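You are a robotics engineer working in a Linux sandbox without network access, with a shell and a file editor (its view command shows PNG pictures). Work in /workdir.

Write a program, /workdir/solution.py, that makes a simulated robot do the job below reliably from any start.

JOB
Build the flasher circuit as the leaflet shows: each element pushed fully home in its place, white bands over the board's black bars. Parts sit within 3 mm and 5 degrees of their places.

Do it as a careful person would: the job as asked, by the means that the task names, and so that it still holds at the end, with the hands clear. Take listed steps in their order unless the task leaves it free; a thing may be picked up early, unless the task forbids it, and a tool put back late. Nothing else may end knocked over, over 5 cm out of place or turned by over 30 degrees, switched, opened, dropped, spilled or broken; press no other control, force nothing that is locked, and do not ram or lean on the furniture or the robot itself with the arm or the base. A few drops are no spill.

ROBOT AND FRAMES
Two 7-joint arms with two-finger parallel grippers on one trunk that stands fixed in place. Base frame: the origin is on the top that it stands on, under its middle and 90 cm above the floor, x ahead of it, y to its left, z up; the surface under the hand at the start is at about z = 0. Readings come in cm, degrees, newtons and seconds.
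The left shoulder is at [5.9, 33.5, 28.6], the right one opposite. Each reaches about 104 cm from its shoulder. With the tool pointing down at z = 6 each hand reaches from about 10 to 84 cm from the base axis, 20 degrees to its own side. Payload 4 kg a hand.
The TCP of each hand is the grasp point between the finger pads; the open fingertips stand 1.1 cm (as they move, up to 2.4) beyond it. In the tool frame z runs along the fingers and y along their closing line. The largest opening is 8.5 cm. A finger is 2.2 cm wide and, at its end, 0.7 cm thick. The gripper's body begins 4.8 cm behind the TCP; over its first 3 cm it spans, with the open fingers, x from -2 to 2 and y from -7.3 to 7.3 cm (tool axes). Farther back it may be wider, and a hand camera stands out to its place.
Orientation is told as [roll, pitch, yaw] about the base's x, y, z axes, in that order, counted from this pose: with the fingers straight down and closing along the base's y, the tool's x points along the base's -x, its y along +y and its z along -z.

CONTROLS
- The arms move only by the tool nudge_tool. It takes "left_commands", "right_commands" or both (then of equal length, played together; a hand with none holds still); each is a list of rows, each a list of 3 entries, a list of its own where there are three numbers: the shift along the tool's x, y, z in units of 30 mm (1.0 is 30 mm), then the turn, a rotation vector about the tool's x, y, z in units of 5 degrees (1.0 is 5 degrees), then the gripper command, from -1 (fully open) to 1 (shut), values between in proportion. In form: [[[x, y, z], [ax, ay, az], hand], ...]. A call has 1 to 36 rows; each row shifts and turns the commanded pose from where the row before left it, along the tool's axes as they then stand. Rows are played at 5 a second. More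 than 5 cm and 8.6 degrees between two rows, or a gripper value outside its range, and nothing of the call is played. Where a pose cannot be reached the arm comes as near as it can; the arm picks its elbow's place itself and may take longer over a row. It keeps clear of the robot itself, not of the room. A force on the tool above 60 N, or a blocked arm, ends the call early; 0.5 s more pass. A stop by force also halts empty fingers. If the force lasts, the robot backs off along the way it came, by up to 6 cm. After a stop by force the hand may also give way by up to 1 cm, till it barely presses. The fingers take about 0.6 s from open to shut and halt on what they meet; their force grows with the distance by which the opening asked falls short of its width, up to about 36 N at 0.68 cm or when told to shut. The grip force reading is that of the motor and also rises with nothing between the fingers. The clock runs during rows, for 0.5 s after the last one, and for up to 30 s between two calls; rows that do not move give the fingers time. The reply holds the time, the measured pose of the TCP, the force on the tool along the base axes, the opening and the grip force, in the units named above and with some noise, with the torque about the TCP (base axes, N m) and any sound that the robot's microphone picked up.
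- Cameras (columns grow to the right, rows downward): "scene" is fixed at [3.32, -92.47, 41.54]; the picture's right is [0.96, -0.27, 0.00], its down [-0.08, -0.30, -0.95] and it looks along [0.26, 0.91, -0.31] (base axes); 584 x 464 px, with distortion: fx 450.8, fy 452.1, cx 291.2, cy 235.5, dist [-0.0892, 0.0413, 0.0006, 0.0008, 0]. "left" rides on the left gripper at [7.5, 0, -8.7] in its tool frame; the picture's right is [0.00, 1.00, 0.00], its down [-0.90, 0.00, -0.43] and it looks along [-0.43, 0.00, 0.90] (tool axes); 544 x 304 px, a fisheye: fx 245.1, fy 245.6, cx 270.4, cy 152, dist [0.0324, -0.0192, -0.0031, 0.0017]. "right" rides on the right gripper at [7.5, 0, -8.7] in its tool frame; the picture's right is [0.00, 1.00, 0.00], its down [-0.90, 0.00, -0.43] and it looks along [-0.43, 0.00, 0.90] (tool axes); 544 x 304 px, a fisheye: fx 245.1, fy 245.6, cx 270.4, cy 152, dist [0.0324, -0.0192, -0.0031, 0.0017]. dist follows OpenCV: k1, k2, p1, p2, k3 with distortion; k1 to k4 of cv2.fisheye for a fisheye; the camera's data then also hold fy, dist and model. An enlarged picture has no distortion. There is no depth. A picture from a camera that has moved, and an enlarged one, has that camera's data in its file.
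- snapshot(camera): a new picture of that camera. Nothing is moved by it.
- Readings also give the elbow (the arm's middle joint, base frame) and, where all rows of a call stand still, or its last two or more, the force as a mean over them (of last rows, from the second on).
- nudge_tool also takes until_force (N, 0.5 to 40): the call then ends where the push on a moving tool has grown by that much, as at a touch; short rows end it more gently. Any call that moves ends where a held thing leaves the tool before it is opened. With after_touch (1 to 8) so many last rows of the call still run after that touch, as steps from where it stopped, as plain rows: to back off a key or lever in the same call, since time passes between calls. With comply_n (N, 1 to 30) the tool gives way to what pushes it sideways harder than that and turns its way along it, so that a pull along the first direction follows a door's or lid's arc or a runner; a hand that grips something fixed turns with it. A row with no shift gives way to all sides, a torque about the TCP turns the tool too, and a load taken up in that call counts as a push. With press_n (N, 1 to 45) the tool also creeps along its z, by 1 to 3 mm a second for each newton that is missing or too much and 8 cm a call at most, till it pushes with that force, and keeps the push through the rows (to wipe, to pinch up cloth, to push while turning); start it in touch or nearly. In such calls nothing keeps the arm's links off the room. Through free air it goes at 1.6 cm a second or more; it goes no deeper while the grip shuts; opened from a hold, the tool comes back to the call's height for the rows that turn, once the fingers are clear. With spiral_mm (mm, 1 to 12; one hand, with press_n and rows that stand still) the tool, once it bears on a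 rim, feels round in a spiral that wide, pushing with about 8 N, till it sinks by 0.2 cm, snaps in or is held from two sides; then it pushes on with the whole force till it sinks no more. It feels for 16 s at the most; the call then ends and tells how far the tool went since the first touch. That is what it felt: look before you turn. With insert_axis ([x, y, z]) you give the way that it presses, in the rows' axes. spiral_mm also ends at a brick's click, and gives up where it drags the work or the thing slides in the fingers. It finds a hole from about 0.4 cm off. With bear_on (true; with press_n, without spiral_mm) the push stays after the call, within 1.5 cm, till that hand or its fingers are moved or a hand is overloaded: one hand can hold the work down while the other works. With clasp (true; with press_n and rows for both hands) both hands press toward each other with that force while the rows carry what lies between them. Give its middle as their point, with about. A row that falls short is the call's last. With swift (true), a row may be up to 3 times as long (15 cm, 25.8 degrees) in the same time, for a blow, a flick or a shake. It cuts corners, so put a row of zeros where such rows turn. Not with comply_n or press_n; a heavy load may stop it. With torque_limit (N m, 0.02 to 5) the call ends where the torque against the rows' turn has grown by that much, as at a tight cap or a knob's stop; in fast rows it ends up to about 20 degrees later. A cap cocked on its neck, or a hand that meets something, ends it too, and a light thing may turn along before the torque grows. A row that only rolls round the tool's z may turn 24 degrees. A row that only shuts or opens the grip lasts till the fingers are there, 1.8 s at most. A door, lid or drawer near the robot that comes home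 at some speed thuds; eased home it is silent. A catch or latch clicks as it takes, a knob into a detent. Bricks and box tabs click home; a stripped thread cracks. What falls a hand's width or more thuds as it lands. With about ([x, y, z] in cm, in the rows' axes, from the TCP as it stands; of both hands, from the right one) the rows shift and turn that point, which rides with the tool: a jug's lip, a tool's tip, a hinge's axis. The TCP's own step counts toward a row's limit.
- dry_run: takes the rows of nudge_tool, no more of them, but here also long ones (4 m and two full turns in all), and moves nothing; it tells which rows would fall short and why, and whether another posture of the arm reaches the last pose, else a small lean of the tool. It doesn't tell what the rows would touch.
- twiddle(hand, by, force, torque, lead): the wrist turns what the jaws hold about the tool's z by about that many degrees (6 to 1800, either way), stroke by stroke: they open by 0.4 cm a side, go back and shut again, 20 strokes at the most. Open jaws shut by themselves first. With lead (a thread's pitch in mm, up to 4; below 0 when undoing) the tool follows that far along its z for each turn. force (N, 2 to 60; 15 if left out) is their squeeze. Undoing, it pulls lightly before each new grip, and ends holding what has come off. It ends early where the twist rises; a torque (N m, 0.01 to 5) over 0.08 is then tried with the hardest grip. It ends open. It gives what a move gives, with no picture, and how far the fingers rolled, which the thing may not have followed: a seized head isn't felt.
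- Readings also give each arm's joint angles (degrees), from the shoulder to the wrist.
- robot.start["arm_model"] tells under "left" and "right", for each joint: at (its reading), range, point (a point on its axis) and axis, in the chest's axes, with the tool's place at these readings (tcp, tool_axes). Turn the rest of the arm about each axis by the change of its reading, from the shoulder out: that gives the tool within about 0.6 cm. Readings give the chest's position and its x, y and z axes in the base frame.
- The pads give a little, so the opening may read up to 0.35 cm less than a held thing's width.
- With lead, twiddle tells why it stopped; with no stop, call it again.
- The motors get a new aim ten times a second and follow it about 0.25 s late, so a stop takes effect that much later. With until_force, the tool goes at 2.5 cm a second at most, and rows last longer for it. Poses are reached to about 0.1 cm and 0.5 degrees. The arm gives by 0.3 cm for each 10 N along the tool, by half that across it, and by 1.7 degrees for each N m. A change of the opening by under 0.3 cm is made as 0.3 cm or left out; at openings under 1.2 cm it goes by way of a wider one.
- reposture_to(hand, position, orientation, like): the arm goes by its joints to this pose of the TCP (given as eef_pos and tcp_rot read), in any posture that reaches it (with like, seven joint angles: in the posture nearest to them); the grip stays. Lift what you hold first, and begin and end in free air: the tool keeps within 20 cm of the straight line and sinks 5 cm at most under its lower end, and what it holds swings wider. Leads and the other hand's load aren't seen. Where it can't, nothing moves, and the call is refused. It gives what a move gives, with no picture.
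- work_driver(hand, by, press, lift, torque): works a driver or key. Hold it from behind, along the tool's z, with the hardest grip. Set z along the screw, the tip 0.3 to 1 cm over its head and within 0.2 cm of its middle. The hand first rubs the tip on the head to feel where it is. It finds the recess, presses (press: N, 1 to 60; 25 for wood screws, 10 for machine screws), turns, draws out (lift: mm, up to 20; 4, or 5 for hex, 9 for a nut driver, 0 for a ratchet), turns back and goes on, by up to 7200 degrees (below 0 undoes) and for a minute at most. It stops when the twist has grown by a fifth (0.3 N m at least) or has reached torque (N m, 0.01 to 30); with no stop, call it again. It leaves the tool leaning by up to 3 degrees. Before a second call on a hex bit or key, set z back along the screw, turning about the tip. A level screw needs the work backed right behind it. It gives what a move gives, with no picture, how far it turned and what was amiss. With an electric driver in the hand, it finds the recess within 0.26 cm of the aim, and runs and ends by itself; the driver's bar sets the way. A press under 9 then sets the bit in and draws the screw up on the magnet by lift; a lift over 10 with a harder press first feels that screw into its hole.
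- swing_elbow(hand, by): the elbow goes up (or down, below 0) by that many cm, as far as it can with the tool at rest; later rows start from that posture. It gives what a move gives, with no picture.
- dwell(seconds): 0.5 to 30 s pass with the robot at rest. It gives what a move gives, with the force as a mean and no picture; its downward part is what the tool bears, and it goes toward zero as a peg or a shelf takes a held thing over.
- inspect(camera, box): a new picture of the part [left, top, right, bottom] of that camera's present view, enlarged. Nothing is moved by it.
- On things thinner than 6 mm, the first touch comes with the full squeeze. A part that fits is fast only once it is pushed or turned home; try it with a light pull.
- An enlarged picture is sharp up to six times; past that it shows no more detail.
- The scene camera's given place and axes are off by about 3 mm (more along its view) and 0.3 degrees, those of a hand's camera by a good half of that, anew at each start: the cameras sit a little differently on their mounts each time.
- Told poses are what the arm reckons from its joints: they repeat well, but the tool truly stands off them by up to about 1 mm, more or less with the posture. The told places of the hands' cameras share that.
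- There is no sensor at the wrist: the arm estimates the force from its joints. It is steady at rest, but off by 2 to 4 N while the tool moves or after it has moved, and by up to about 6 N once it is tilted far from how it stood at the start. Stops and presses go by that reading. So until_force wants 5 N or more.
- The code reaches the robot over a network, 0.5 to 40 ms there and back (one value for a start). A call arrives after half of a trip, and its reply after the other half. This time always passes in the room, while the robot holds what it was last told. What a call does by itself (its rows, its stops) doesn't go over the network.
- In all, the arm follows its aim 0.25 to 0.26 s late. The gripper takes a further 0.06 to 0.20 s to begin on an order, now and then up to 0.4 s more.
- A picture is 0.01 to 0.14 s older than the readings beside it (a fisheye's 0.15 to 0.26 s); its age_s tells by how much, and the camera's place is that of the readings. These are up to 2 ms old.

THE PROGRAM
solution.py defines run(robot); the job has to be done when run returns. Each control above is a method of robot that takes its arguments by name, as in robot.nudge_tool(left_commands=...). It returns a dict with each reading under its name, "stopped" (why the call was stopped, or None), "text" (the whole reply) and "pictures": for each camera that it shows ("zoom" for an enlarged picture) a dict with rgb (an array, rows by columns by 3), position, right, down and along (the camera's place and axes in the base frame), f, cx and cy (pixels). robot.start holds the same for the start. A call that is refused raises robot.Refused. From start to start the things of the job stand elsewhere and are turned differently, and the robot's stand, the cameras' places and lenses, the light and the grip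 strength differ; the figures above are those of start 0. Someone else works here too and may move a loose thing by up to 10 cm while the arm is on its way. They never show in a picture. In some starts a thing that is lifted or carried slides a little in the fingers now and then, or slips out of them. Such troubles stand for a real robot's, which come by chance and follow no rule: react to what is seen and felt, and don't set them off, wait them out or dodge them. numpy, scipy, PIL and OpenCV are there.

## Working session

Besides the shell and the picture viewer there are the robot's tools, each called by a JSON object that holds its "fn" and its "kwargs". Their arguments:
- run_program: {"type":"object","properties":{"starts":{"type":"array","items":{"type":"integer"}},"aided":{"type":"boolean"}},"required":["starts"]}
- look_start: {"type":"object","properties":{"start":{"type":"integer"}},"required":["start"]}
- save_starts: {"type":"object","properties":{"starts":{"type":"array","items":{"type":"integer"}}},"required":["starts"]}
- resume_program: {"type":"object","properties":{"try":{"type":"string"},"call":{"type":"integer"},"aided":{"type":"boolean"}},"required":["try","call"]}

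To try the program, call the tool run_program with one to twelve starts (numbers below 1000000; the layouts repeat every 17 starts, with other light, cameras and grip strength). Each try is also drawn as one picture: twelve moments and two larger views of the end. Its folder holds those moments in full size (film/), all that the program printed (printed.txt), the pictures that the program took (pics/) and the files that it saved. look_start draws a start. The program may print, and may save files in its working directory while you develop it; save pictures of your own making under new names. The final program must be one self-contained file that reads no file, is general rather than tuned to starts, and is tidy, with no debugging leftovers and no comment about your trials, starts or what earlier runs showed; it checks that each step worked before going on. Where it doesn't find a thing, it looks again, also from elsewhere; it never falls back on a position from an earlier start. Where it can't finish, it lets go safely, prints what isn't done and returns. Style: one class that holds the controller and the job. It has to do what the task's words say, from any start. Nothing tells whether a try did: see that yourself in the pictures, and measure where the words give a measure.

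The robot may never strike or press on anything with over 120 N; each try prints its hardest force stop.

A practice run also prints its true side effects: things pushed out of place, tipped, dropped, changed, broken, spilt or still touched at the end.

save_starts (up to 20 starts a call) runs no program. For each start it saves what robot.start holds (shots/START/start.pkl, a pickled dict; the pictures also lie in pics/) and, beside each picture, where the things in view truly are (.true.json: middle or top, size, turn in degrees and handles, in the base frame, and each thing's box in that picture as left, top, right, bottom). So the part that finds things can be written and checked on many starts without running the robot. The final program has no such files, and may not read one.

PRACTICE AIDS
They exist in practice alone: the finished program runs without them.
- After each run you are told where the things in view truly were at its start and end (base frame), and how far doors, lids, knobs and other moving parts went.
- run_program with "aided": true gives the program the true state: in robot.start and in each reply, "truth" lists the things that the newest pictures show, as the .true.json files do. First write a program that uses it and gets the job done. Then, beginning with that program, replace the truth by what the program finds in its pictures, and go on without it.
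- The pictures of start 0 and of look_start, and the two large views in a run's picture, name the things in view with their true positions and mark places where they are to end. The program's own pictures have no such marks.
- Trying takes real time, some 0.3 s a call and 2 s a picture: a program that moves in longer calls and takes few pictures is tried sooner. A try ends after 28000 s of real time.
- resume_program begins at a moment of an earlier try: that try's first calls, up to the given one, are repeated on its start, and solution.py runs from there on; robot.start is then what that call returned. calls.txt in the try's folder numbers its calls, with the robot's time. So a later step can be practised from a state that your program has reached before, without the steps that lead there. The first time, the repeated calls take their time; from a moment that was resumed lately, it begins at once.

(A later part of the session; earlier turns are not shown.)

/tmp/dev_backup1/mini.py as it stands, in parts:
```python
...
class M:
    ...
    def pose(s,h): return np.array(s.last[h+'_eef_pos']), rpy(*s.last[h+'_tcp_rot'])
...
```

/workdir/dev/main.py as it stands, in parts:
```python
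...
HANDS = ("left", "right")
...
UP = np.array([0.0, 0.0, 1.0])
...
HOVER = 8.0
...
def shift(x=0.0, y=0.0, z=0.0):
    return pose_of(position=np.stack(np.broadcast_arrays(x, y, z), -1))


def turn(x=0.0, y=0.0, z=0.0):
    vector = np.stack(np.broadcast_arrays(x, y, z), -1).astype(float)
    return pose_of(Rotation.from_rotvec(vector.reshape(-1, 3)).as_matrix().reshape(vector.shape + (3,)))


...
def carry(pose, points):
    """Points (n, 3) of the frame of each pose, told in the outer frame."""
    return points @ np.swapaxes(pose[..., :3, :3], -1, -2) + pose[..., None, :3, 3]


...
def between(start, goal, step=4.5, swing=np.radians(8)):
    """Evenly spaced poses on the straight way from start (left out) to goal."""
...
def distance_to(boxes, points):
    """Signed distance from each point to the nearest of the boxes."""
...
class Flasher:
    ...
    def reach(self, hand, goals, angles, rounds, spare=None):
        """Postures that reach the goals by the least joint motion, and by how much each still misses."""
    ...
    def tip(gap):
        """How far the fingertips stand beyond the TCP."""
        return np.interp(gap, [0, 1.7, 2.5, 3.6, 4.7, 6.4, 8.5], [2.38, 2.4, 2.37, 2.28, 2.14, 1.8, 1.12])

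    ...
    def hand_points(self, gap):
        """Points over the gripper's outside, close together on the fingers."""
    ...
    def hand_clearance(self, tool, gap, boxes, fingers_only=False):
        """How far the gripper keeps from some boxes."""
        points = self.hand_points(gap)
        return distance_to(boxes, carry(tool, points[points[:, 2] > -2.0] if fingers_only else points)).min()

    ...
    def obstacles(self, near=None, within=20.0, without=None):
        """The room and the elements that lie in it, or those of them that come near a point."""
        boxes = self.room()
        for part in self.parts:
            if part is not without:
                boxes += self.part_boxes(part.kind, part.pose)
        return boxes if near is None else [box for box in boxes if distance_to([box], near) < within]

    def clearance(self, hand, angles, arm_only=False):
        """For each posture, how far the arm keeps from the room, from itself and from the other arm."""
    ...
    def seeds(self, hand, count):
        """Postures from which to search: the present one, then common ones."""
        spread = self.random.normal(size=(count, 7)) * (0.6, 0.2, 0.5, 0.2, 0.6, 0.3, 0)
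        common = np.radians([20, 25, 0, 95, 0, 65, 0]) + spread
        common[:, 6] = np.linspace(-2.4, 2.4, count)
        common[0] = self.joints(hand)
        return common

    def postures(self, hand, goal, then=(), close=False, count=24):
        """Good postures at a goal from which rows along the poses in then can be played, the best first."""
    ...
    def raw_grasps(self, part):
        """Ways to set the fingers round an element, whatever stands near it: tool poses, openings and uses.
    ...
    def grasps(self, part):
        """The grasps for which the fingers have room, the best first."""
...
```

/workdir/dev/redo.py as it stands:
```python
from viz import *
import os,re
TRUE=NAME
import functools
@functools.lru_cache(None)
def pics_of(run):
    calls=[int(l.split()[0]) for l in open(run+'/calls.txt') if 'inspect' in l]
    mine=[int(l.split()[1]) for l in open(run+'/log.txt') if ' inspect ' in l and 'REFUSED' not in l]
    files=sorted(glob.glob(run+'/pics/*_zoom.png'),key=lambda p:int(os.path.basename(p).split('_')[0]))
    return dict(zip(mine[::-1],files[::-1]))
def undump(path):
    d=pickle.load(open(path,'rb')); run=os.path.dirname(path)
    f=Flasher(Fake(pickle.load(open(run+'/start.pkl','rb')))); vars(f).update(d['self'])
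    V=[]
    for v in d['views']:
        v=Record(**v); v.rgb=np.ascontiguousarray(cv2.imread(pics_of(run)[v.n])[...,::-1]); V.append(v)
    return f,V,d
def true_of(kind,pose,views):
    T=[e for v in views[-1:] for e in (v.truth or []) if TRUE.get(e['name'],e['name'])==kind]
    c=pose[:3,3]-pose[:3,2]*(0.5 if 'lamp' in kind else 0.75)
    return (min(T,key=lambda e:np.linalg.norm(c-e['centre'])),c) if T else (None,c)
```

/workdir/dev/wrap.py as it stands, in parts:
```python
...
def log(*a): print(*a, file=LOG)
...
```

```bash
cd /workdir/runs; show(){ awk -v a=$2 -v b=$3 '($1=="@"||$1=="#") && $2>=a && $2<=b' 014_start$1/log.txt | grep -v inspect | sed 's/head pan, tilt: \[[^]]*\]//; s/the commanded pose is now the measured one//; s/the force on the tool changed by as much as was asked for/FORCE/' | cut -c1-${4:-210}; echo; }; declare -f show > ../dev/show.sh; show 34 113 121; show 37 527 549; show 38 372 390; show 42 396 417
```

```text
  # 113 nud l 5  t208.5 [42.51, 24.36, 12.66] [0.0, 0.0, 148.5] F [0.0, -0.6, 0.6] gap 5.04 [ 13  23   0 115   0  41  18] 
@ 114 t208 refresh True 114 transistor m 1.23 top 0.72 turn 0.78 level 1 err [ 0.27 -0.17  0.  ] tilt 0/0
@ 114 t208 plan [42.57 24.43  2.75] left plug cost 0.0 open 5.0 lean 0
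  # 115 nud l 1  t209.6 [42.51, 24.34, 12.68] [-0.1, 0.0, 148.5] F [0.1, -0.6, 0.5] gap 5.04 [ 14  23   0 115   0  41  18] 
  # 116 nud l 3  t210.7 [42.59, 24.4, 8.69] [-0.1, 0.0, 148.0] F [0.0, 0.4, 1.0] gap 5.04 [ 13  28   0 118   0  34  19] 
  # 117 nud l 8 {'until_force': 8.0} t212.8 [42.6, 24.39, 4.67] [-0.1, 0.0, 148.0] F [-0.1, -0.4, 2.3] gap 5.04 [ 13  34   0 119   0  27  19] 
  # 118 nud l 1  t214.4 [42.6, 24.39, 4.68] [-0.1, 0.0, 148.0] F [0.0, -0.4, 2.3] gap 0.0 [ 13  34   0 119   0  27  19] 
  # 119 nud l 1  t215.5 [42.6, 24.39, 4.68] [-0.1, 0.0, 148.0] F [-0.1, -0.5, 2.3] gap 5.07 [ 13  34   0 119   0  27  19] 
  # 120 nud l 4  t216.8 [42.59, 24.4, 12.67] [-0.1, 0.1, 148.0] F [-0.4, 0.3, -1.1] gap 5.07 [ 13  23   0 115   0  41  19] 
@ 120 t217 grab False 5.07
  # 121 nud l 10  t219.4 [43.97, 30.0, 42.01] [-0.1, 0.1, 179.8] F [0.1, 0.6, 0.0] gap 5.07 [10  9  8 76 -1 95 -3] 
@ 121 t219 FILL 0 transistor cpu 32
@ 121 t219 plan [17.14 19.9   2.75] right plug cost 0.1 open 5.0 lean 0

  # 528 nud r 4  t954.5 [42.76, -36.76, 10.49] [0.1, 0.1, 88.3] F [-0.9, 0.7, 0.6] gap 5.47 [ 20  28  36 118 -25  41 -60] 
@ 529 t954 refresh True 529 green lamp m 0.86 top 0.73 turn 0.00 level 1 err [-0.06  0.01 -0.05] tilt 90/90
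@ 529 t954 plan [ 43.34 -36.72   0.85] right move cost 5.1 open 5.4 lean 0
  # 530 nud r 1  t955.5 [42.78, -36.74, 10.5] [0.1, 0.1, 88.3] F [-1.0, 0.7, 0.5] gap 5.47 [ 20  28  36 118 -25  41 -60] 
  # 531 nud r 3  t956.6 [42.63, -36.65, 6.54] [0.1, 0.1, 86.1] F [0.1, -0.8, -0.3] gap 5.47 [ 17  33  32 121 -30  34 -58] 
  # 532 nud r 9 {'until_force': 8.0} t958.9 [42.6, -36.67, 2.57] [0.1, 0.1, 86.1] F [0.1, -0.7, -0.1] gap 5.47 [ 13  38  26 122 -36  28 -53] 
  # 533 nud r 1  t960.5 [42.59, -36.65, 2.58] [0.1, 0.0, 86.1] F [1.2, -1.4, 0.3] gap 4.52 [ 13  38  26 122 -36  28 -53] 
  # 534 nud r 1  t961.4 [42.59, -36.65, 2.57] [0.1, 0.0, 86.1] F [1.3, -1.3, 0.2] gap 5.44 [ 13  38  26 122 -36  28 -53] 
  # 535 nud r 5  t962.9 [42.63, -36.7, 10.67] [0.0, 0.0, 86.1] F [1.0, -1.4, 0.7] gap 5.44 [ 21  28  36 119 -25  41 -62] 
@ 535 t963 grab False 5.44
  # 536 nud r 15  t966.4 [43.99, -30.03, 42.06] [0.0, 0.0, -179.9] F [2.0, -2.6, 0.6] gap 5.44 [18  9 17 76 -3 95 -1] 
@ 536 t966 FILL 8 green lamp cpu 50
@ 536 t966 plan [ 43.34 -36.72   0.85] right move cost 6.6 open 5.4 lean 0
  # 537 nud r 1  t967.3 [44.0, -30.03, 42.03] [0.0, -0.1, -179.9] F [2.0, -2.6, 0.7] gap 5.44 [18  9 17 76 -3 95 -1] 
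  # 538 nud r 14  t970.7 [34.75, -35.21, 14.62] [-0.1, 0.2, -93.6] F [0.7, -0.2, -0.7] gap 5.44 [  2  12   8 128  -3  40  95] 
  # 540 nud r 5  t972.2 [42.53, -37.73, 10.57] [0.0, 0.1, -93.7] F [0.1, -0.4, 0.1] gap 5.44 [ -2  25   7 118  -5  37  99] 
@ 541 t972 refresh True 541 green lamp m 0.92 top 0.69 turn 0.00 level 1 err [ 0.1  -0.02 -0.05] tilt 90/90
@ 541 t972 plan [ 43.2  -36.67   0.85] right move cost 6.5 open 5.4 lean 0
  # 542 nud r 1  t973.2 [42.53, -37.72, 10.59] [0.0, 0.1, -93.7] F [0.0, -0.4, 0.1] gap 5.44 [ -2  25   7 118  -5  37  99] 
  # 543 nud r 3  t974.3 [42.32, -37.63, 6.61] [0.0, 0.1, -96.4] F [-0.3, 1.1, -0.1] gap 5.44 [ -3  30   6 120  -7  30  98] 
  # 544 nud r 2  t975.2 [42.43, -37.56, 6.5] [0.0, 0.1, -96.4] F [0.4, 0.2, 0.3] gap 5.44 [ -3  30   6 120  -7  30  98] 
  # 545 nud r 9 {'until_force': 8.0} t977.5 [42.41, -37.6, 2.55] [0.0, 0.1, -96.5] F [0.9, -1.8, 1.3] gap 5.44 [ -4  36   5 122  -7  22  98] 
  # 546 nud r 1  t979.1 [42.4, -37.59, 2.57] [0.0, 0.1, -96.4] F [-0.5, -0.8, 1.1] gap 4.52 [ -3  36   6 122 -10  23 101] 
  # 547 nud r 1  t980.2 [42.39, -37.59, 2.56] [0.0, 0.1, -96.4] F [-0.6, -0.8, 1.1] gap 5.44 [ -3  36   6 122 -10  23 101] 
  # 548 nud r 5  t981.7 [42.4, -37.65, 10.69] [0.1, 0.1, -96.3] F [2.2, -0.2, 0.1] gap 5.44 [ -1  25   9 118  -6  37  98] 
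@ 548 t982 grab False 5.44
  # 549 nud r 14  t985.0 [43.98, -30.08, 42.18] [-0.1, 0.0, -179.8] F [0.2, 0.1, -0.1] gap 5.44 [22  9 22 76 -4 96  0] 
@ 549 t985 FILL 8 green lamp cpu 51
@ 549 t985 plan [ 43.2  -36.67   0.85] right move cost 7.5 open 6.0 lean 0

  # 372 nud l 2  t640.7 [60.69, 23.02, 6.53] [0.1, -0.1, -117.4] F [-0.5, -0.1, -1.1] gap 5.17 [ 25  49  27  82 -25  55 -54] 
  # 373 nud l 9 {'until_force': 8.0} t643.0 [60.65, 23.03, 2.58] [-0.3, -0.2, -117.4] F [-0.5, 1.2, 0.3] gap 5.17 [ 24  53  25  83 -26  51 -53] 
  # 374 nud l 1  t644.4 [60.64, 23.03, 2.58] [-0.3, -0.2, -117.4] F [-0.5, 1.1, 0.2] gap 0.0 [ 24  53  25  83 -26  51 -53] 
  # 375 nud l 1  t645.5 [60.64, 23.03, 2.58] [-0.3, -0.2, -117.4] F [-0.7, 1.1, 0.2] gap 5.04 [ 24  53  25  83 -26  51 -53] 
  # 376 nud l 5  t647.0 [60.66, 23.18, 10.7] [0.0, 0.0, -117.4] F [-1.5, -0.6, -1.7] gap 5.04 [ 25  46  28  80 -23  60 -56] 
@ 376 t647 grab False 5.04
  # 377 nud l 11  t649.7 [43.96, 30.02, 42.08] [-0.1, 0.1, 179.8] F [0.5, -0.6, 0.3] gap 5.04 [18  9 17 76 -3 95 -1] 
@ 377 t650 FILL 5 yellow resistor cpu 39
@ 377 t650 plan [60.64 23.04  0.85] left pass cost 3.3 open 5.0 lean 0
  # 378 nud l 1  t650.6 [43.97, 30.02, 42.06] [-0.1, 0.1, 179.9] F [0.4, -0.7, 0.5] gap 5.04 [18  9 17 76 -3 95 -1] 
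  # 379 nud l 11  t653.3 [51.29, 24.66, 11.22] [-0.2, 0.1, -117.6] F [-0.5, 1.4, 0.3] gap 5.04 [ 27  35  25 100 -18  49 -56] 
  # 381 nud l 5  t654.8 [60.66, 23.13, 11.21] [-0.2, 0.0, -117.6] F [-1.4, -0.6, -0.5] gap 5.04 [ 24  45  24  79 -20  60 -58] 
  # 383 nud l 6  t656.7 [60.51, 25.08, 25.21] [3.8, -5.5, -135.3] F [0.1, -0.4, -1.3] gap 5.04 [ 14  36  19  67 -18  80 -40] 
  # 385 nud l 10  t659.3 [48.48, 21.48, 21.91] [-5.0, 27.7, 177.5] F [-0.1, 0.0, 0.4] gap 5.04 [ 44  10  22 122  24  27 -42] 
  # 387 nud l 10  t661.9 [54.23, 25.82, 24.24] [15.7, 4.1, -134.1] F [1.6, 0.5, -0.6] gap 5.04 [ 20  18  22 100 -19  50 -35] 
@ 388 t662 recognise [60.64 23.04  1.  ] 16 yellow resistor [68.5 19.5  0.8] m0.85 err [ 0.03 -0.07 -0.05] tilt 90/90 | fuse [53.4 24.5  0.8] m0.84 err [-0.09 -0.02 -0.05] tilt 90/90
@ 388 t662 refresh False 382 yellow resistor m 0.93 top 0.76 turn 1.00 level 1 err [-7.81  3.48 -0.05] tilt 90/90
  # 389 nud l 9  t664.7 [43.92, 29.98, 42.05] [-0.1, 0.0, -179.9] F [0.8, 1.6, -0.2] gap 5.04 [17  9 16 76 -2 95 -2] 
@ 389 t665 FILL 5 yellow resistor cpu 40
@ 389 t665 plan [68.48 19.5   0.85] None
  # 390 nud l 15  t669.1 [60.47, 21.54, 10.28] [12.5, 23.6, -175.1] F [0.5, 0.2, 0.2] gap 5.04 [ 11  34   4 110 -43  14  30] 

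@ 396 t710 refresh True 396 blue resistor m 0.87 top 0.86 turn 1.00 level 1 err [-0.13  0.05 -0.05] tilt 90/90
@ 396 t710 plan [47.65 13.67  0.85] left move cost 6.0 open 5.9 lean 0
  # 397 nud l 1  t711.7 [47.95, 13.65, 10.78] [0.2, -0.4, 158.7] F [-0.4, 0.4, 1.1] gap 5.9 [23 34 -2 99  1 47 -4] 
  # 398 nud l 3  t712.8 [47.93, 13.49, 6.79] [0.2, -0.4, 158.7] F [-0.4, -0.9, 0.8] gap 5.9 [ 24  38  -2 101   1  41  -4] 
  # 399 nud l 2  t713.7 [48.14, 13.58, 6.57] [-0.1, 0.2, 157.7] F [-0.8, -0.9, 1.0] gap 5.9 [ 24  38  -2 102   2  40  -4] 
  # 400 nud l 8 {'until_force': 8.0} t715.8 [48.13, 13.58, 2.56] [-0.1, 0.2, 157.7] F [0.4, -0.8, 2.5] gap 5.9 [ 24  43  -1 103   2  34  -4] 
  # 401 nud l 1  t717.4 [48.11, 13.58, 2.6] [-0.1, 0.3, 157.7] F [0.4, -1.5, 1.7] gap 4.39 [ 24  43  -1 103   2  34  -4] 
  # 402 nud l 1  t718.5 [48.11, 13.58, 2.6] [-0.1, 0.3, 157.7] F [0.3, -1.5, 1.7] gap 5.98 [ 24  43  -1 103   2  34  -4] 
  # 403 nud l 5  t720.0 [47.99, 13.54, 10.81] [0.0, -0.3, 158.7] F [0.4, 0.1, -0.6] gap 5.98 [24 34 -2 99  1 47 -4] 
@ 403 t720 grab False 5.98
  # 404 nud l 11  t722.8 [43.85, 29.91, 42.26] [-0.1, -0.2, -179.5] F [0.3, -0.4, -0.4] gap 5.98 [ 9  9  6 75 -1 96 -4] 
@ 404 t723 FILL 7 blue resistor cpu 46
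@ 404 t723 plan [47.65 13.67  0.85] right move cost 6.6 open 6.3 lean 0
  # 405 nud r 1  t724.1 [44.0, -30.0, 42.05] [0.0, -0.2, -179.8] F [-0.4, -1.5, 0.2] gap 6.37 [-1 10 -7 75  1 96 -5] 
  # 406 nud r 16  t727.8 [39.65, 12.72, 11.57] [0.1, 0.0, -169.4] F [0.7, -1.3, 0.7] gap 6.37 [ 47  46 -12  75  10  60 -50] 
  # 408 nud r 4  t729.2 [47.5, 14.16, 10.58] [0.0, 0.0, -169.4] F [-1.2, -0.9, -0.4] gap 6.37 [ 44  54 -11  59  10  68 -44] 
@ 409 t729 refresh True 409 blue resistor m 0.94 top 0.96 turn 1.00 level 1 err [-0.06  0.01 -0.05] tilt 90/90
@ 409 t729 plan [47.72 13.83  0.85] right move cost 6.5 open 6.3 lean 0
  # 410 nud r 1  t730.3 [47.49, 14.16, 10.6] [0.0, 0.0, -169.4] F [-1.3, -0.9, -0.4] gap 6.37 [ 44  54 -11  59  10  68 -44] 
  # 411 nud r 3  t731.4 [47.54, 14.29, 6.58] [0.1, 0.0, -169.4] F [-0.4, -1.4, -1.8] gap 6.37 [ 43  57 -12  60  12  64 -45] 
  # 412 nud r 2  t732.3 [47.61, 14.38, 6.57] [0.0, 0.0, -169.4] F [0.6, -1.5, -1.5] gap 6.37 [ 43  57 -12  60  12  64 -45] 
  # 413 nud r 9 {'until_force': 8.0} t734.6 [47.68, 14.35, 2.62] [0.1, 0.0, -169.4] F [-0.5, -2.1, 1.4] gap 6.37 [ 44  60 -12  62  12  59 -45] 
  # 414 nud r 1  t736.2 [47.67, 14.36, 2.65] [0.1, 0.0, -168.9] F [0.2, -1.7, 1.0] gap 4.82 [ 44  60 -12  62  12  59 -44] 
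  # 415 nud r 1  t737.1 [47.67, 14.36, 2.65] [0.1, 0.0, -168.9] F [0.2, -1.7, 1.0] gap 6.37 [ 44  60 -12  62  12  59 -44] 
  # 416 nud r 5  t738.7 [47.59, 14.3, 10.66] [0.0, 0.1, -169.4] F [-1.1, -1.7, -0.8] gap 6.37 [ 44  54 -12  58  11  68 -44] 
@ 416 t739 grab False 6.37
  # 417 nud r 16  t742.4 [43.95, -30.03, 42.14] [0.0, 0.2, 179.9] F [0.3, -1.4, -0.8] gap 6.37 [-1  9 -6 75  1 95 -5] 
@ 417 t742 FILL 7 blue resistor cpu 47
@ 417 t742 plan [47.72 13.83  0.85] right move cost 7.1 open 6.0 lean 0
```

```bash
cd /workdir/runs; . ../dev/show.sh; ev(){ awk -v a=$2 -v b=$3 '($1=="@") && $2>=a && $2<=b' 014_start$1/log.txt | cut -c1-${4:-170}; echo; }; declare -f ev >> ../dev/show.sh; ev 35 835 866;  ev 37 1262 1290; ev 40 1195 1220; ev 46 760 790; ev 43 150 190; show 43 158 166 250
```

```text
@ 840 t1507 hand_over True
@ 842 t1514 gauge True 1 m 0.54 top 0.43 turn 1.00 moved [-0.1   0.04 -0.03] [-0.  -0.4 -0. ] err [ 0.19 -0.   -0.09] tilt 0/1
@ 842 t1514 socket [ 0.09 -0.02 -0.  ]
@ 847 t1520 feel_in True  h 0.89
@ 852 t1528 plug_in True True
@ 853 t1528 judge gone m 0.58 h 0.13 turn 1.00 err [ 0.01 -0.04  0.  ] tilt 0/0
@ 859 t1535 judge home m 0.61 h -0.03 turn 1.00 err [ 0.01 -0.04  0.  ] tilt 0/0
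@ 862 t1545 FILL 14 diode cpu 67
@ 862 t1545 plan [ 10.68 -22.5    0.85] left pass cost 2.0 open 5.0 lean 15

@ 1262 t2238 grab True 1.73
@ 1264 t2239 gauge True 1 m 0.52 top 0.32 turn 1.00 moved [-0.01  0.05  0.1 ] [-0.  0. -0.] err [-0.11 -0.08 -0.16] tilt 0/0
@ 1264 t2239 socket [-0.07 -0.09 -0.  ]
@ 1270 t2249 feel_in True spiral h 0.40
@ 1275 t2256 plug_in True True
@ 1276 t2256 judge gone m 0.52 h 0.13 turn 1.00 err [-0.03 -0.03  0.  ] tilt 0/0
@ 1282 t2264 judge home m 0.58 h -0.13 turn 1.00 err [-0.03 -0.03  0.  ] tilt 0/0
@ 1283 t2267 FILL 14 diode cpu 164
@ 1283 t2267 plan [16.59 -6.65  0.85] left pass cost 1.1 open 5.0 lean 0
@ 1288 t2273 refresh True 1288 diode m 0.99 top 0.67 turn 0.00 level 1 err [-0.04 -0.21 -0.05] tilt 90/90
@ 1288 t2273 plan [16.56 -6.66  0.85] left pass cost 1.0 open 5.0 lean 0

@ 1195 t2162 gauge True 1 m 0.52 top 0.44 turn 1.00 moved [ 0.07 -0.    0.14] [ 0.   1.2 -0.1] err [ 0.21 -0.05  0.12] tilt 1/0
@ 1195 t2162 socket [-0.02 -0.12 -0.  ]
@ 1201 t2171 feel_in True spiral h 0.72
@ 1206 t2179 plug_in True True
@ 1207 t2179 judge gone m 0.52 h 0.06 turn 1.00 err [0.01 0.   0.  ] tilt 0/0
@ 1213 t2189 judge home m 0.70 h -0.02 turn 1.00 err [0.01 0.   0.  ] tilt 0/0
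@ 1214 t2192 FILL 14 diode cpu 83
@ 1214 t2192 plan [11.25  6.49  0.85] right pass cost 1.2 open 5.0 lean 0
@ 1219 t2199 refresh True 1219 diode m 0.98 top 0.65 turn 0.00 level 1 err [ 0.05 -0.03 -0.05] tilt 90/90
@ 1219 t2199 plan [11.32  6.6   0.85] right pass cost 1.0 open 5.0 lean 0

@ 762 t1300 grab True 1.68
@ 764 t1302 gauge True 1 m 0.69 top 0.43 turn 1.00 moved [ 0.01  0.08 -0.01] [-0.  -0.5 -0.1] err [ 0.07 -0.13 -0.  ] tilt 0/0
@ 764 t1302 socket [ 0.01 -0.12 -0.  ]
@ 770 t1319 feel_in True spiral h -0.00
@ 775 t1326 plug_in True True
@ 776 t1326 judge gone m 0.58 h 0.02 turn 1.00 err [ 0.02 -0.02  0.  ] tilt 0/0
@ 782 t1339 judge home m 0.73 h -0.03 turn 1.00 err [ 0.02 -0.02  0.  ] tilt 0/0
@ 783 t1345 FILL 11 link cpu 68
@ 783 t1345 plan [50.43 15.62  0.85] right pass cost 1.8 open 5.0 lean 0
@ 788 t1354 refresh True 788 link m 0.73 top 0.61 turn 1.00 level 1 err [ 0.06  0.07 -0.05] tilt 90/90
@ 788 t1354 plan [50.49 15.73  0.85] right pass cost 1.5 open 5.0 lean 0

@ 150 t282 gauge True 2 m 0.93 top 1.01 turn 0.77 moved [-0.06  0.02 -0.08] [ 0.1 -0.9 -0. ] err [-0.02 -0.07 -0.06] tilt 46/46
@ 157 t294 hand_over True
@ 159 t300 gauge True 1 m 1.18 top 0.76 turn 1.25 moved [0.08 0.1  0.06] [ 1.6 -0.  -0. ] err [ 0.04  0.06 -0.12] tilt 2/1
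@ 159 t300 socket [ 0.14 -0.14 -0.  ]
@ 165 t324 feel_in True spiral h 0.57
@ 171 t333 plug_in True False
@ 172 t333 judge high m 1.17 h 0.64 turn 1.38 err [-0.16  0.25 -0.5 ] tilt 0/3
@ 179 t347 judge high m 1.27 h 0.44 turn 1.34 err [-0.16  0.25 -0.5 ] tilt 0/3

  # 158 nud l 23  t299.6 [29.32, -20.62, 11.79] [0.4, 0.2, -90.5] F [0.3, -0.6, -0.3] gap 3.6 [  80   48   27   72  -21   65 -142] 
@ 159 t300 gauge True 1 m 1.18 top 0.76 turn 1.25 moved [0.08 0.1  0.06] [ 1.6 -0.  -0. ] err [ 0.04  0.06 -0.12] tilt 2/1
@ 159 t300 socket [ 0.14 -0.14 -0.  ]
  # 160 nud l 2  t300.6 [29.37, -18.7, 10.09] [0.3, -1.6, -90.5] F [1.3, 0.2, 0.0] gap 3.6 [  79   46   26   79  -22   58 -138] 
  # 161 nud l 6 {'until_force': 8.0} t302.3 [29.42, -18.73, 7.8] [0.3, -1.6, -90.5] F [0.0, -0.3, 0.9] gap 3.6 [  79   48   25   80  -23   55 -138] 
  # 162 nud l 2  t303.2 [29.67, -18.8, 7.9] [-0.2, -1.4, -90.0] F [0.4, 0.4, -0.4] gap 3.6 [  78   48   25   80  -24   56 -138] 
  # 163 nud l 2  t304.1 [29.67, -18.8, 7.93] [-0.2, -1.4, -90.0] F [0.3, 0.5, -0.3] gap 3.6 [  78   48   25   80  -24   56 -138] 
  # 164 nud l 8 {'until_force': 8.0} t306.6 [29.68, -18.75, 6.81] [0.1, -2.0, -90.0] F [0.5, 0.1, 1.4] gap 3.6 [  78   49   25   81  -24   53 -137] stopped in row 8 (left hand): the force on the tool changed by as much as was asked; the commanded pos
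  # 165 nud l 4 {'press_n': 12, 'spiral_mm': 4} t323.7 [29.86, -18.63, 6.28] [-2.5, -3.5, -88.5] F [-7.1, 1.3, 8.7] gap 3.6 [  76   49   23   82  -27   53 -135] the left tool went since the first touch: [0.18, 0.09, -0.54]
@ 165 t324 feel_in True spiral h 0.57
  # 166 nud l 12 {'until_force': 38.0} t326.6 [29.87, -18.93, 5.44] [-3.0, -4.5, -88.1] F [-12.9, 10.3, 43.4] gap 3.65 [  75   50   22   82  -28   51 -135] 
```

```bash
cd /workdir/dev; cat > t17.py <<'E'
from redo import *
import sys,collections,time
for path in sys.argv[1:]:
    f,V,d=undump(path); part=f.parts[d['part']]
    print(path, part.kind, part.pose[:3,3].round(1), part.pose[:3,:3].round(2).tolist(), 'wall',round(f.wall,1),'board',f.board[:2,3].round(1))
    t=time.time(); raw=f.raw_grasps(part); G=list(f.grasps(part)); print(len(raw),len(G),time.time()-t)
    boxes=f.obstacles(part.pose[:3,3],25,part); ok=[]
    for g in G:
        for spin in (0,np.pi):
            tool=g.tool@turn(z=spin); P=f.hand_points(g.opening); c=distance_to(boxes,carry(tool,P[P[:,2]<-2])).min()
            if c>0.5: ok.append((g,spin,tool,c))
    print('body ok',len(ok), collections.Counter((g.family,spin) for g,spin,_,_ in ok).most_common(40).__len__())
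    n=collections.Counter()
    for g,spin,tool,c in ok[::max(1,len(ok)//60)]:
        for hand in HANDS:
            hover=tool@shift(z=-HOVER)
            a,miss=f.reach(hand,tool,f.seeds(hand,12),25,spare=.1); a=a[miss<3e-3]
            if not len(a): n[hand,'noik']+=1; continue
            if f.clearance(hand,a,True).max()<.6: n[hand,'armclear']+=1; continue
            a,miss=f.reach(hand,hover,f.seeds(hand,12),25,spare=.1); a=a[miss<3e-3]
            if not len(a): n[hand,'noikhover']+=1; continue
            if f.clearance(hand,a).max()<.6: n[hand,'hoverclear']+=1; continue
            n[hand,'ok' if len(f.postures(hand,hover,between(hover,tool,2.0),count=12)) else 'goon']+=1
    print(n)
E
for s in 38 47 42; do ls ../runs/014_start$s/noplan* | sed -n '1p;$p'; done; OMP_NUM_THREADS=1 python3 t17.py $(for s in 38 47 42; do ls ../runs/014_start$s/noplan* | sed -n '$p'; done)
```

```text
../runs/014_start38/noplan_0389.pkl
../runs/014_start38/noplan_0998.pkl
../runs/014_start47/noplan_0391.pkl
../runs/014_start47/noplan_1180.pkl
../runs/014_start42/noplan_1264.pkl
../runs/014_start42/noplan_1296.pkl
../runs/014_start38/noplan_0998.pkl yellow resistor [68.5 19.5  0.8] [[-0.88, -0.0, 0.47], [0.47, -0.0, 0.88], [0.0, 1.0, 0.0]] wall 48.5 board [34.8 -6.5]
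11124 27 0.6567015647888184
body ok 0 0
Counter()
../runs/014_start47/noplan_1180.pkl blue resistor [ 6.1 26.2  0.8] [[-0.43, 0.0, -0.9], [0.9, 0.0, -0.43], [0.0, -1.0, -0.0]] wall 53.5 board [29.8 -1.5]
11124 100 0.8011271953582764
body ok 0 0
Counter()
../runs/014_start42/noplan_1296.pkl diode [ 2.3 -7.1  0.8] [[-0.91, 0.0, 0.41], [-0.41, -0.0, -0.91], [0.0, -1.0, 0.0]] wall 68.5 board [34.7 13.5]
11124 271 0.6535680294036865
body ok 41 4
Counter({('left', 'armclear'): 41, ('right', 'noik'): 41})
```

```bash
cd /workdir/runs; . ../dev/show.sh; ev 37 735 930 200 | grep -v 'plan ' | tail -22; ev 42 985 1300 180 | grep -v 'socket\|gauge' | tail -52
```

```text
@ 739 t1337 let_go 1.67 [16.65 11.41  3.64]
@ 749 t1352 recognise [16.67 12.73  1.  ] 16 red lamp [19.7 21.7  0.8] m0.96 err [-0.21  0.05 -0.05] tilt 90/90 | green lamp [16.6 12.7  0.8] m0.86 err [-0.21  0.07 -0.05] tilt 90/90
@ 757 t1368 recognise [ 41.15 -19.68   1.  ] 16 
@ 758 t1372 FILL 8 green lamp cpu 70
@ 763 t1378 refresh True 763 green lamp m 0.97 top 0.62 turn 0.00 level 1 err [ 0.06  0.03 -0.05] tilt 90/90
@ 769 t1387 grab True 3.6
@ 774 t1397 gauge True 2 m 0.89 top 1.00 turn 1.68 moved [ 0.01 -0.03 -0.08] [  0.1   4.3 179.9] err [ 0.02 -0.04  0.01] tilt 42/45
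@ 780 t1408 hand_over True
@ 780 t1408 plug_in False False
@ 781 t0 INJECT drop at row 4 of 16
@ 781 t1412 travel failed left [36. 26. 16.] None
@ 784 t1418 follow_board [34.71 -6.55]
@ 785 t1421 let_go 0.0 [29.76  7.01 22.58]
@ 793 t1431 recognise [29.47  5.96  1.  ] 15 fuse [38.9 13.7  3.3] m1.06 err [-0.19 -0.08  0.  ] tilt 0/0
@ 799 t1440 recognise [29.47  5.96  1.  ] 15 fuse [38.9 13.7  3.3] m0.99 err [-0.19 -0.06  0.  ] tilt 0/0 | diode [16.6 -6.7  0.8] m0.98 err [-0.02 -0.2  -0.05] tilt 90/90 | red lamp [19.7 21.6  0.8] 
@ 799 t1440 look_over
@ 852 t1500 recognise None 15 
@ 858 t1531 recognise [ 41.15 -19.68   1.  ] 15 
@ 859 t1534 look_over
@ 914 t1610 recognise None 15 
@ 914 t1610 look_over

@ 1167 t2045 plan [39.28 -7.07  3.25] right plug cost 0.1 open 3.1 lean 0
@ 1172 t2051 refresh True 1172 diode m 0.99 top 0.36 turn 1.50 level 1 err [0.02 0.   0.  ] tilt 0/0
@ 1172 t2051 plan [39.32 -7.1   3.25] right plug cost 0.0 open 3.1 lean 0
@ 1178 t2059 grab True 1.69
@ 1178 t2059 plug_in False False
@ 1181 t2064 follow_board [34.66 13.53]
@ 1185 t2073 put_down [ 16.7  -10.55   3.93]
@ 1185 t2073 let_go 1.69 [ 16.7  -10.55   3.93]
@ 1194 t2086 recognise [ 16.71 -12.09   1.  ] 17 diode [ 16.7 -12.2   0.8] m1.00 err [-0.04 -0.02 -0.05] tilt 90/90 | switch [26.4 -3.1  3.1] m0.73 err [-0.78 -1.08  0.38] tilt 124
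@ 1203 t2103 recognise [36.66 26.74  1.  ] 17 
@ 1204 t2108 FILL 14 diode cpu 139
@ 1204 t2108 plan [ 16.73 -12.17   0.85] left pass cost 1.2 open 5.0 lean 0
@ 1209 t2114 refresh True 1209 diode m 0.99 top 0.70 turn 0.00 level 1 err [-0.21  0.15 -0.05] tilt 90/90
@ 1209 t2114 plan [ 16.55 -12.     0.85] left pass cost 1.0 open 5.0 lean 0
@ 1215 t2122 grab True 3.6
@ 1227 t2144 hand_over True
@ 1227 t2144 plug_in False False
@ 1230 t2149 follow_board [34.66 13.53]
@ 1232 t0 INJECT drop at row 8 of 11
@ 1232 t2156 travel failed right [ 16.67 -10.47  10.32] None
@ 1232 t2156 put_down [ 16.65 -10.44  10.33]
@ 1232 t2156 let_go 0.0 [ 16.65 -10.44  10.33]
@ 1242 t2170 recognise [15.71 -9.5   1.  ] 17 diode [ 2.1 -7.1  0.8] m1.00 err [ 0.05  0.1  -0.05] tilt 90/90 | switch [26.3 -2.9  2.8] m0.84 err [0.01 0.06 0.06] tilt 115/116
@ 1249 t2186 recognise [36.66 26.74  1.  ] 17 
@ 1250 t2191 FILL 14 diode cpu 142
@ 1250 t2191 plan [ 2.08 -7.08  0.85] left move cost 7.8 open 5.6 lean 15
@ 1256 t2203 refresh True 1256 diode m 1.04 top 0.75 turn 0.00 level 1 err [-0.02  0.25 -0.05] tilt 90/90
@ 1256 t2203 plan [ 1.99 -6.93  0.85] left move cost 7.6 open 5.6 lean 15
@ 1262 t2211 grab False 5.62
@ 1264 t2220 FILL 14 diode cpu 143
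@ 1264 t2220 plan [ 1.99 -6.93  0.85] None
@ 1270 t2230 refresh True 1270 diode m 1.02 top 0.84 turn 1.07 level 1 err [-0.03  0.1  -0.05] tilt 90/90
@ 1270 t2230 plan [ 2.38 -7.08  0.85] None
@ 1271 t2235 FILL 14 diode cpu 146
@ 1271 t2235 plan [ 2.38 -7.08  0.85] left move cost 8.1 open 5.2 lean 15
@ 1276 t2243 refresh True 1276 diode m 0.98 top 0.47 turn 1.68 level 1 err [-0.18  0.25 -0.05] tilt 90/90
@ 1276 t2243 plan [ 2.23 -6.93  0.85] None
@ 1277 t2248 FILL 14 diode cpu 147
@ 1277 t2248 plan [ 2.23 -6.93  0.85] None
@ 1283 t2258 refresh True 1283 diode m 0.96 top 0.66 turn 0.51 level 1 err [-0.05  0.1  -0.05] tilt 90/90
@ 1283 t2258 plan [ 2.36 -7.09  0.85] None
@ 1284 t2266 FILL 14 diode cpu 150
@ 1284 t2266 plan [ 2.36 -7.09  0.85] left move cost 8.1 open 5.2 lean 15
@ 1289 t2272 refresh True 1289 diode m 0.95 top 0.51 turn 1.68 level 1 err [-0.15  0.22 -0.05] tilt 90/90
@ 1289 t2272 plan [ 2.25 -6.97  0.85] None
@ 1290 t2278 FILL 14 diode cpu 152
@ 1290 t2278 plan [ 2.25 -6.97  0.85] None
@ 1296 t2288 refresh True 1296 diode m 0.98 top 0.79 turn 0.86 level 1 err [-0.07  0.11 -0.05] tilt 90/90
@ 1296 t2288 plan [ 2.34 -7.08  0.85] None
@ 1297 t2294 FILL 14 diode cpu 154
@ 1297 t2294 plan [ 2.34 -7.08  0.85] left move cost 8.1 open 5.2 lean 15
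```

```bash
cd /workdir/runs; python3 - <<'E'
import glob,re
for d in sorted(glob.glob('013_*')+glob.glob('014_*')):
    L=[l.rstrip() for l in open(d+'/log.txt')]
    n=0
    for i,l in enumerate(L):
        if ('left the' in l and 'tool' in l.split('left the')[1][:12]) or 'slipped' in l or 'has left' in l or 'is gone' in l or 'no longer' in l:
            if not any('INJECT' in x for x in L[i-2:i]):
                print(d[-7:], re.sub(r'head pan, tilt: \[[^]]*\]','',l)[:260]); 
                for x in L[i+1:i+40]:
                    if 'recognise' in x: print('      ',x[:200]); break
E
grep -h 'stopped' 014_*/log.txt | sed 's/.*stopped//; s/in row [0-9]*//; s/left\|right//' | cut -c1-100 | sort | uniq -c | sort -rn | head; grep -oh 'heard: [a-z ,]*' 014_*/log.txt | sort | uniq -c
```

```text
start36   # 726 rep l 0  t1319.8 [17.16, -10.15, 9.95] [10.8, -3.8, 134.2] F [0.0, -0.9, 0.5] gap 0.0 [ 53  35 -21 105   1  41 -26] stopped (left hand): the held thing left the tool; the commanded pose is now the measured one
start36   # 1283 nud l 16  t2413.0 [25.67, -18.29, 12.54] [36.3, -7.5, 155.7] F [-1.5, -1.3, -0.9] gap 0.0 [ 52  39   3 101 -57  46  16] stopped in row 6 (left hand): the held thing left the tool; the commanded pose is now the measured one
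       @ 1293 t2433 recognise [ 24.95 -19.27   1.  ] 16 [('blue resistor', array([ 18.91, -30.98,   0.85]), 0.98), ('yellow resistor', array([27.31, -6.42,  3.25]), 0.94)]
start36   # 1507 nud l 4  t2798.8 [54.74, 27.55, 9.23] [0.1, 0.1, -52.8] F [-1.0, 0.1, -0.7] gap 1.88 [  21   40   24   95  -20   49 -117] stopped in row 4 (left hand): the held thing left the tool; the commanded pose is now the measured one
       @ 1515 t2810 recognise [55.34 28.25  1.  ] 16 [('red lamp', array([61.13, 34.87,  0.85]), 0.93)]
start44   # 968 nud r 9  t1710.1 [52.85, 41.41, 8.77] [-39.9, -1.2, -179.2] F [4.4, -1.8, -0.4] gap 0.0 [ 44  82 -47  18  20  54 -46] stopped in row 9 (right hand): the held thing left the tool; the commanded pose is now the measured one
       @ 976 t1725 recognise [52.96 42.34  1.  ] 16 [('blue resistor', array([55.34, 45.07,  0.85]), 0.83)]
start44   # 1852 nud r 27  t3339.5 [52.17, -8.15, 31.58] [0.7, -4.2, -39.4] F [0.3, 0.9, -1.4] gap 0.0 [ 24  29 -12  67  10  82 106] heard: thud | stopped in row 6 (right hand): the held thing left the tool; the commanded pose is now the measured one
       @ 1858 t3360 recognise None 16 []
start44   # 2192 nud r 36  t3999.3 [54.83, -26.11, 28.64] [-23.4, -60.2, 5.5] F [0.5, -0.2, -3.9] gap 0.0 [ 26  16 -12 131 102  53  51] heard: thud | stopped in row 36 (right hand): the held thing left the tool; the commanded pose is now the measured one
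       @ 2200 t4014 recognise [ 57.37 -26.78   1.  ] 17 [('link', array([ 53.2 , -27.94,   1.8 ]), 0.79)]
start40   # 604 nud r 15  t1082.0 [50.09, -11.02, 9.78] [-9.9, -9.3, 158.1] F [2.1, -2.4, 1.7] gap 0.0 [ 25  39  11  95 -27  51 -21] stopped in row 3 (right hand): the held thing left the tool; the commanded pose is now the measured one
       @ 612 t1093 recognise [ 49.92 -10.63   1.  ] 16 blue resistor [ 50.8 -14.2   0.8] m0.86 err [-0.01 -0.04 -0.05] tilt 90/90
start40 @ 604 t1082 travel failed right [32.   -1.24 14.21] stopped in row 3 (right hand): the held thing left the tool; the commanded pose is now the measured one
       @ 612 t1093 recognise [ 49.92 -10.63   1.  ] 16 blue resistor [ 50.8 -14.2   0.8] m0.86 err [-0.01 -0.04 -0.05] tilt 90/90
start40   # 1111 rep r 0  t2000.1 [16.14, -2.38, 11.78] [-20.5, 20.5, -91.0] F [0.8, -1.7, 1.1] gap 0.0 [ 38  23  -8 133 -49  35  90] stops so far: 1, the hardest at 60 N | stopped (right hand): the held thing left the tool; the commanded pose is now the measured one
       @ 1119 t2009 recognise [15.55 -1.84  1.  ] 16 diode [11.4  6.6  0.8] m0.95 err [ 0.12 -0.   -0.05] tilt 90/90 | switch [14.7 -4.7  1.2] m0.79 err [0.09 0.01 0.  ] tilt 180/180
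start40 @ 1111 t2000 travel failed right [32.   -1.18 14.24] stopped (right hand): the held thing left the tool; the commanded pose is now the measured one
       @ 1119 t2009 recognise [15.55 -1.84  1.  ] 16 diode [11.4  6.6  0.8] m0.95 err [ 0.12 -0.   -0.05] tilt 90/90 | switch [14.7 -4.7  1.2] m0.79 err [0.09 0.01 0.  ] tilt 180/180
start49   # 774 nud l 16  t1430.4 [22.51, 6.73, 11.27] [13.1, 1.9, 111.5] F [-0.9, -1.1, 0.0] gap 0.0 [ 56  21  14 126 -28  40  48] stopped in row 11 (left hand): the held thing left the tool; the commanded pose is now the measured one
       @ 782 t1441 recognise [22.08  6.37  1.  ] 16 fuse [16.  11.4  0.8] m0.95 err [ 0.12 -0.17 -0.05] tilt 90/90 | link [19.5  2.1  0.8] m0.84 err [ 0.07 -0.3  -0.05] tilt 90/90
start49 @ 774 t1430 travel failed left [25.94  6.37 12.01] stopped in row 11 (left hand): the held thing left the tool; the commanded pose is now the measured one
       @ 782 t1441 recognise [22.08  6.37  1.  ] 16 fuse [16.  11.4  0.8] m0.95 err [ 0.12 -0.17 -0.05] tilt 90/90 | link [19.5  2.1  0.8] m0.84 err [ 0.07 -0.3  -0.05] tilt 90/90
    269   ( hand): the force on the tool changed by as much as was asked; the commanded pose now lies on the
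     85   ( hand): it sank and bears again, or is held from two sides; the commanded pose is now the measure
      4   ( hand): the held thing left the tool; the commanded pose is now the measured one
      2  ( hand): the held thing left the tool; the commanded pose is now the measured one
      2   ( hand): the force on the tool passed its limit at 60 N (the readings are from after the stop); th
      1  ( hand): the arm was blocked (upper arm on something outside); the commanded pose is now the measur
      1   ( hand): the arm was blocked (upper arm on something outside); the commanded pose is now the measu
     23 heard: snap
    149 heard: snap 
      9 heard: thud
```

```bash
cd /workdir/dev; cat > t18.py <<'E'
from redo import *
import sys
for path in sys.argv[1:]:
    f,V,d=undump(path); part=f.parts[d['part']]
    for b in f.obstacles(part.pose[:3,3],12,part): print(b[0][:3,3].round(1),b[1].round(1),distance_to([b],part.pose[:3,3]).round(1), Rotation.from_matrix(b[0][:3,:3]).as_rotvec(degrees=True).round())
    print()
E
python3 t18.py ../runs/014_start38/noplan_0998.pkl ../runs/014_start47/noplan_1180.pkl; python3 - <<'E'
import glob,os,cv2,numpy as np,sys
sys.path.insert(0,'.')
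from redo import pics_of
ims=[]
for run,ns in (('../runs/014_start38',(391,393,395)),('../runs/014_start47',(393,395,397)),('../runs/014_start42',(1265,1267,1269)),('../runs/014_start37',(788,790,792))):
    P=pics_of(run); ks=sorted(P)
    row=[]
    for n in ns:
        k=min(ks,key=lambda k:abs(k-n-.4)); row.append(cv2.resize(cv2.imread(P[k]),(400,400)))
    ims.append(np.hstack(row))
cv2.imwrite('../pics/a.png',np.vstack(ims))
E
```

```text
[50.   0.  -4.5] [149.  199.    4.5] 0.8 [0. 0. 0.]
[66.7 -6.5 10.9] [ 6.  21.7 16. ] 4.3 [-0. 30.  0.]
[153.5  -6.4  99.5] [ 80.2 199.   99.5] 4.8 [0. 0. 0.]

[50.   0.  -4.5] [149.  199.    4.5] 0.8 [0. 0. 0.]
[ 6. 33. 11.] [ 4.8  2.  11. ] 4.8 [0. 0. 0.]
[ 6. 33. 11.] [ 4.8  2.  11. ] 2.9 [ 0.  0. 45.]
[ 6. 33. 11.] [ 4.8  2.  11. ] 2.0 [ 0.  0. 90.]
[ 6. 33. 11.] [ 4.8  2.  11. ] 2.8 [  0.   0. 135.]
```

View /workdir/pics/a.png

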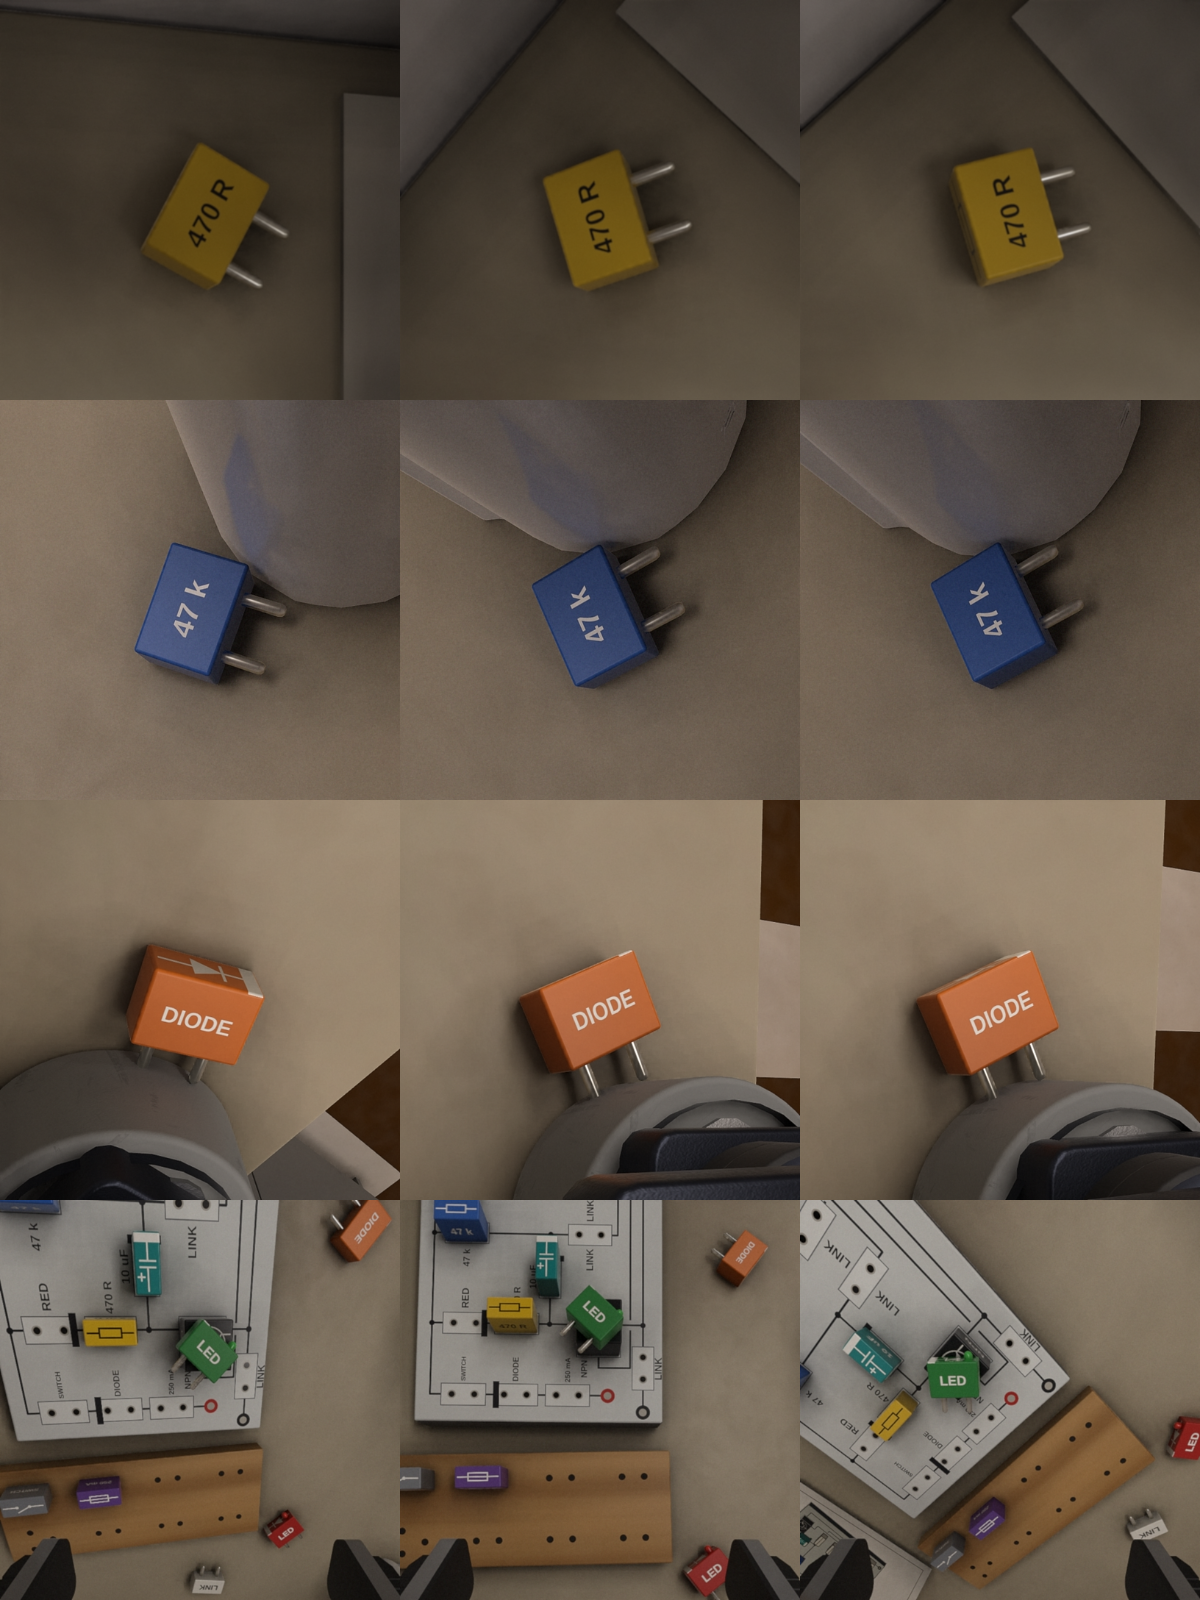

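```bash
cd /workdir/dev; cat > t18.py <<'E'
from redo import *
import sys,time
f,V,d=undump(sys.argv[1]); part=f.parts[d['part']]
raw=f.raw_grasps(part); boxes=f.obstacles(part.pose[:3,3],7.5,part)
corners=np.array(list(itertools.product((-1.1, 1.1), (-0.7, 0.7), (0.0,))))
a=b=c=0
for g in raw:
    shut = corners + np.sign(corners) * (0, g.width / 2, 0) + UP * f.tip(g.width)
    p=carry(g.tool,shut)
    a+=p[:,2].min()>0.2; b+=distance_to(boxes,p).min()>0
    if p[:,2].min()>0.2: c+=f.hand_clearance(g.tool,g.opening,boxes[1:],True)>0.08
print(len(raw),a,b,c,len(list(f.grasps(part))))
E
python3 t18.py ../runs/014_start38/noplan_0998.pkl; grep -n 'def grasps' -A18 main.py | head -30
```

```text
11124 862 1632 27 27
1359:    def grasps(self, part):
1360-        """The grasps for which the fingers have room, the best first."""
1361-        boxes = self.obstacles(part.pose[:3, 3], 7.5, part)
1362-        ready, corners = [], np.array(list(itertools.product((-1.1, 1.1), (-0.7, 0.7), (0.0,))))
1363-        for grasp in self.raw_grasps(part):
1364-            while ready and ready[0].cost <= grasp.cost:
1365-                yield ready.pop(0)
1366-            shut = corners + np.sign(corners) * (0, grasp.width / 2, 0) + UP * self.tip(grasp.width)
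1367-            if distance_to(boxes, carry(grasp.tool, shut)).min() > 0.0 and carry(grasp.tool, shut)[:, 2].min() > 0.2:
1368-                clear = self.hand_clearance(grasp.tool, grasp.opening, boxes[1:], fingers_only=True)
1369-                if clear > 0.08:
1370-                    grasp.cost += 12 * max(0.45 - clear, 0) ** 1.5
1371-                    bisect.insort(ready, grasp, key=lambda entry: entry.cost)
1372-        yield from ready
1373-
1374-    def plan_grasp(self, part):
1375-        """The best grasp that a hand can reach, with the hand and the posture from which it comes down."""
1376-        boxes, plans, tried = self.obstacles(part.pose[:3, 3], 25, part), [], set()
1377-        for grasp in self.grasps(part):
```

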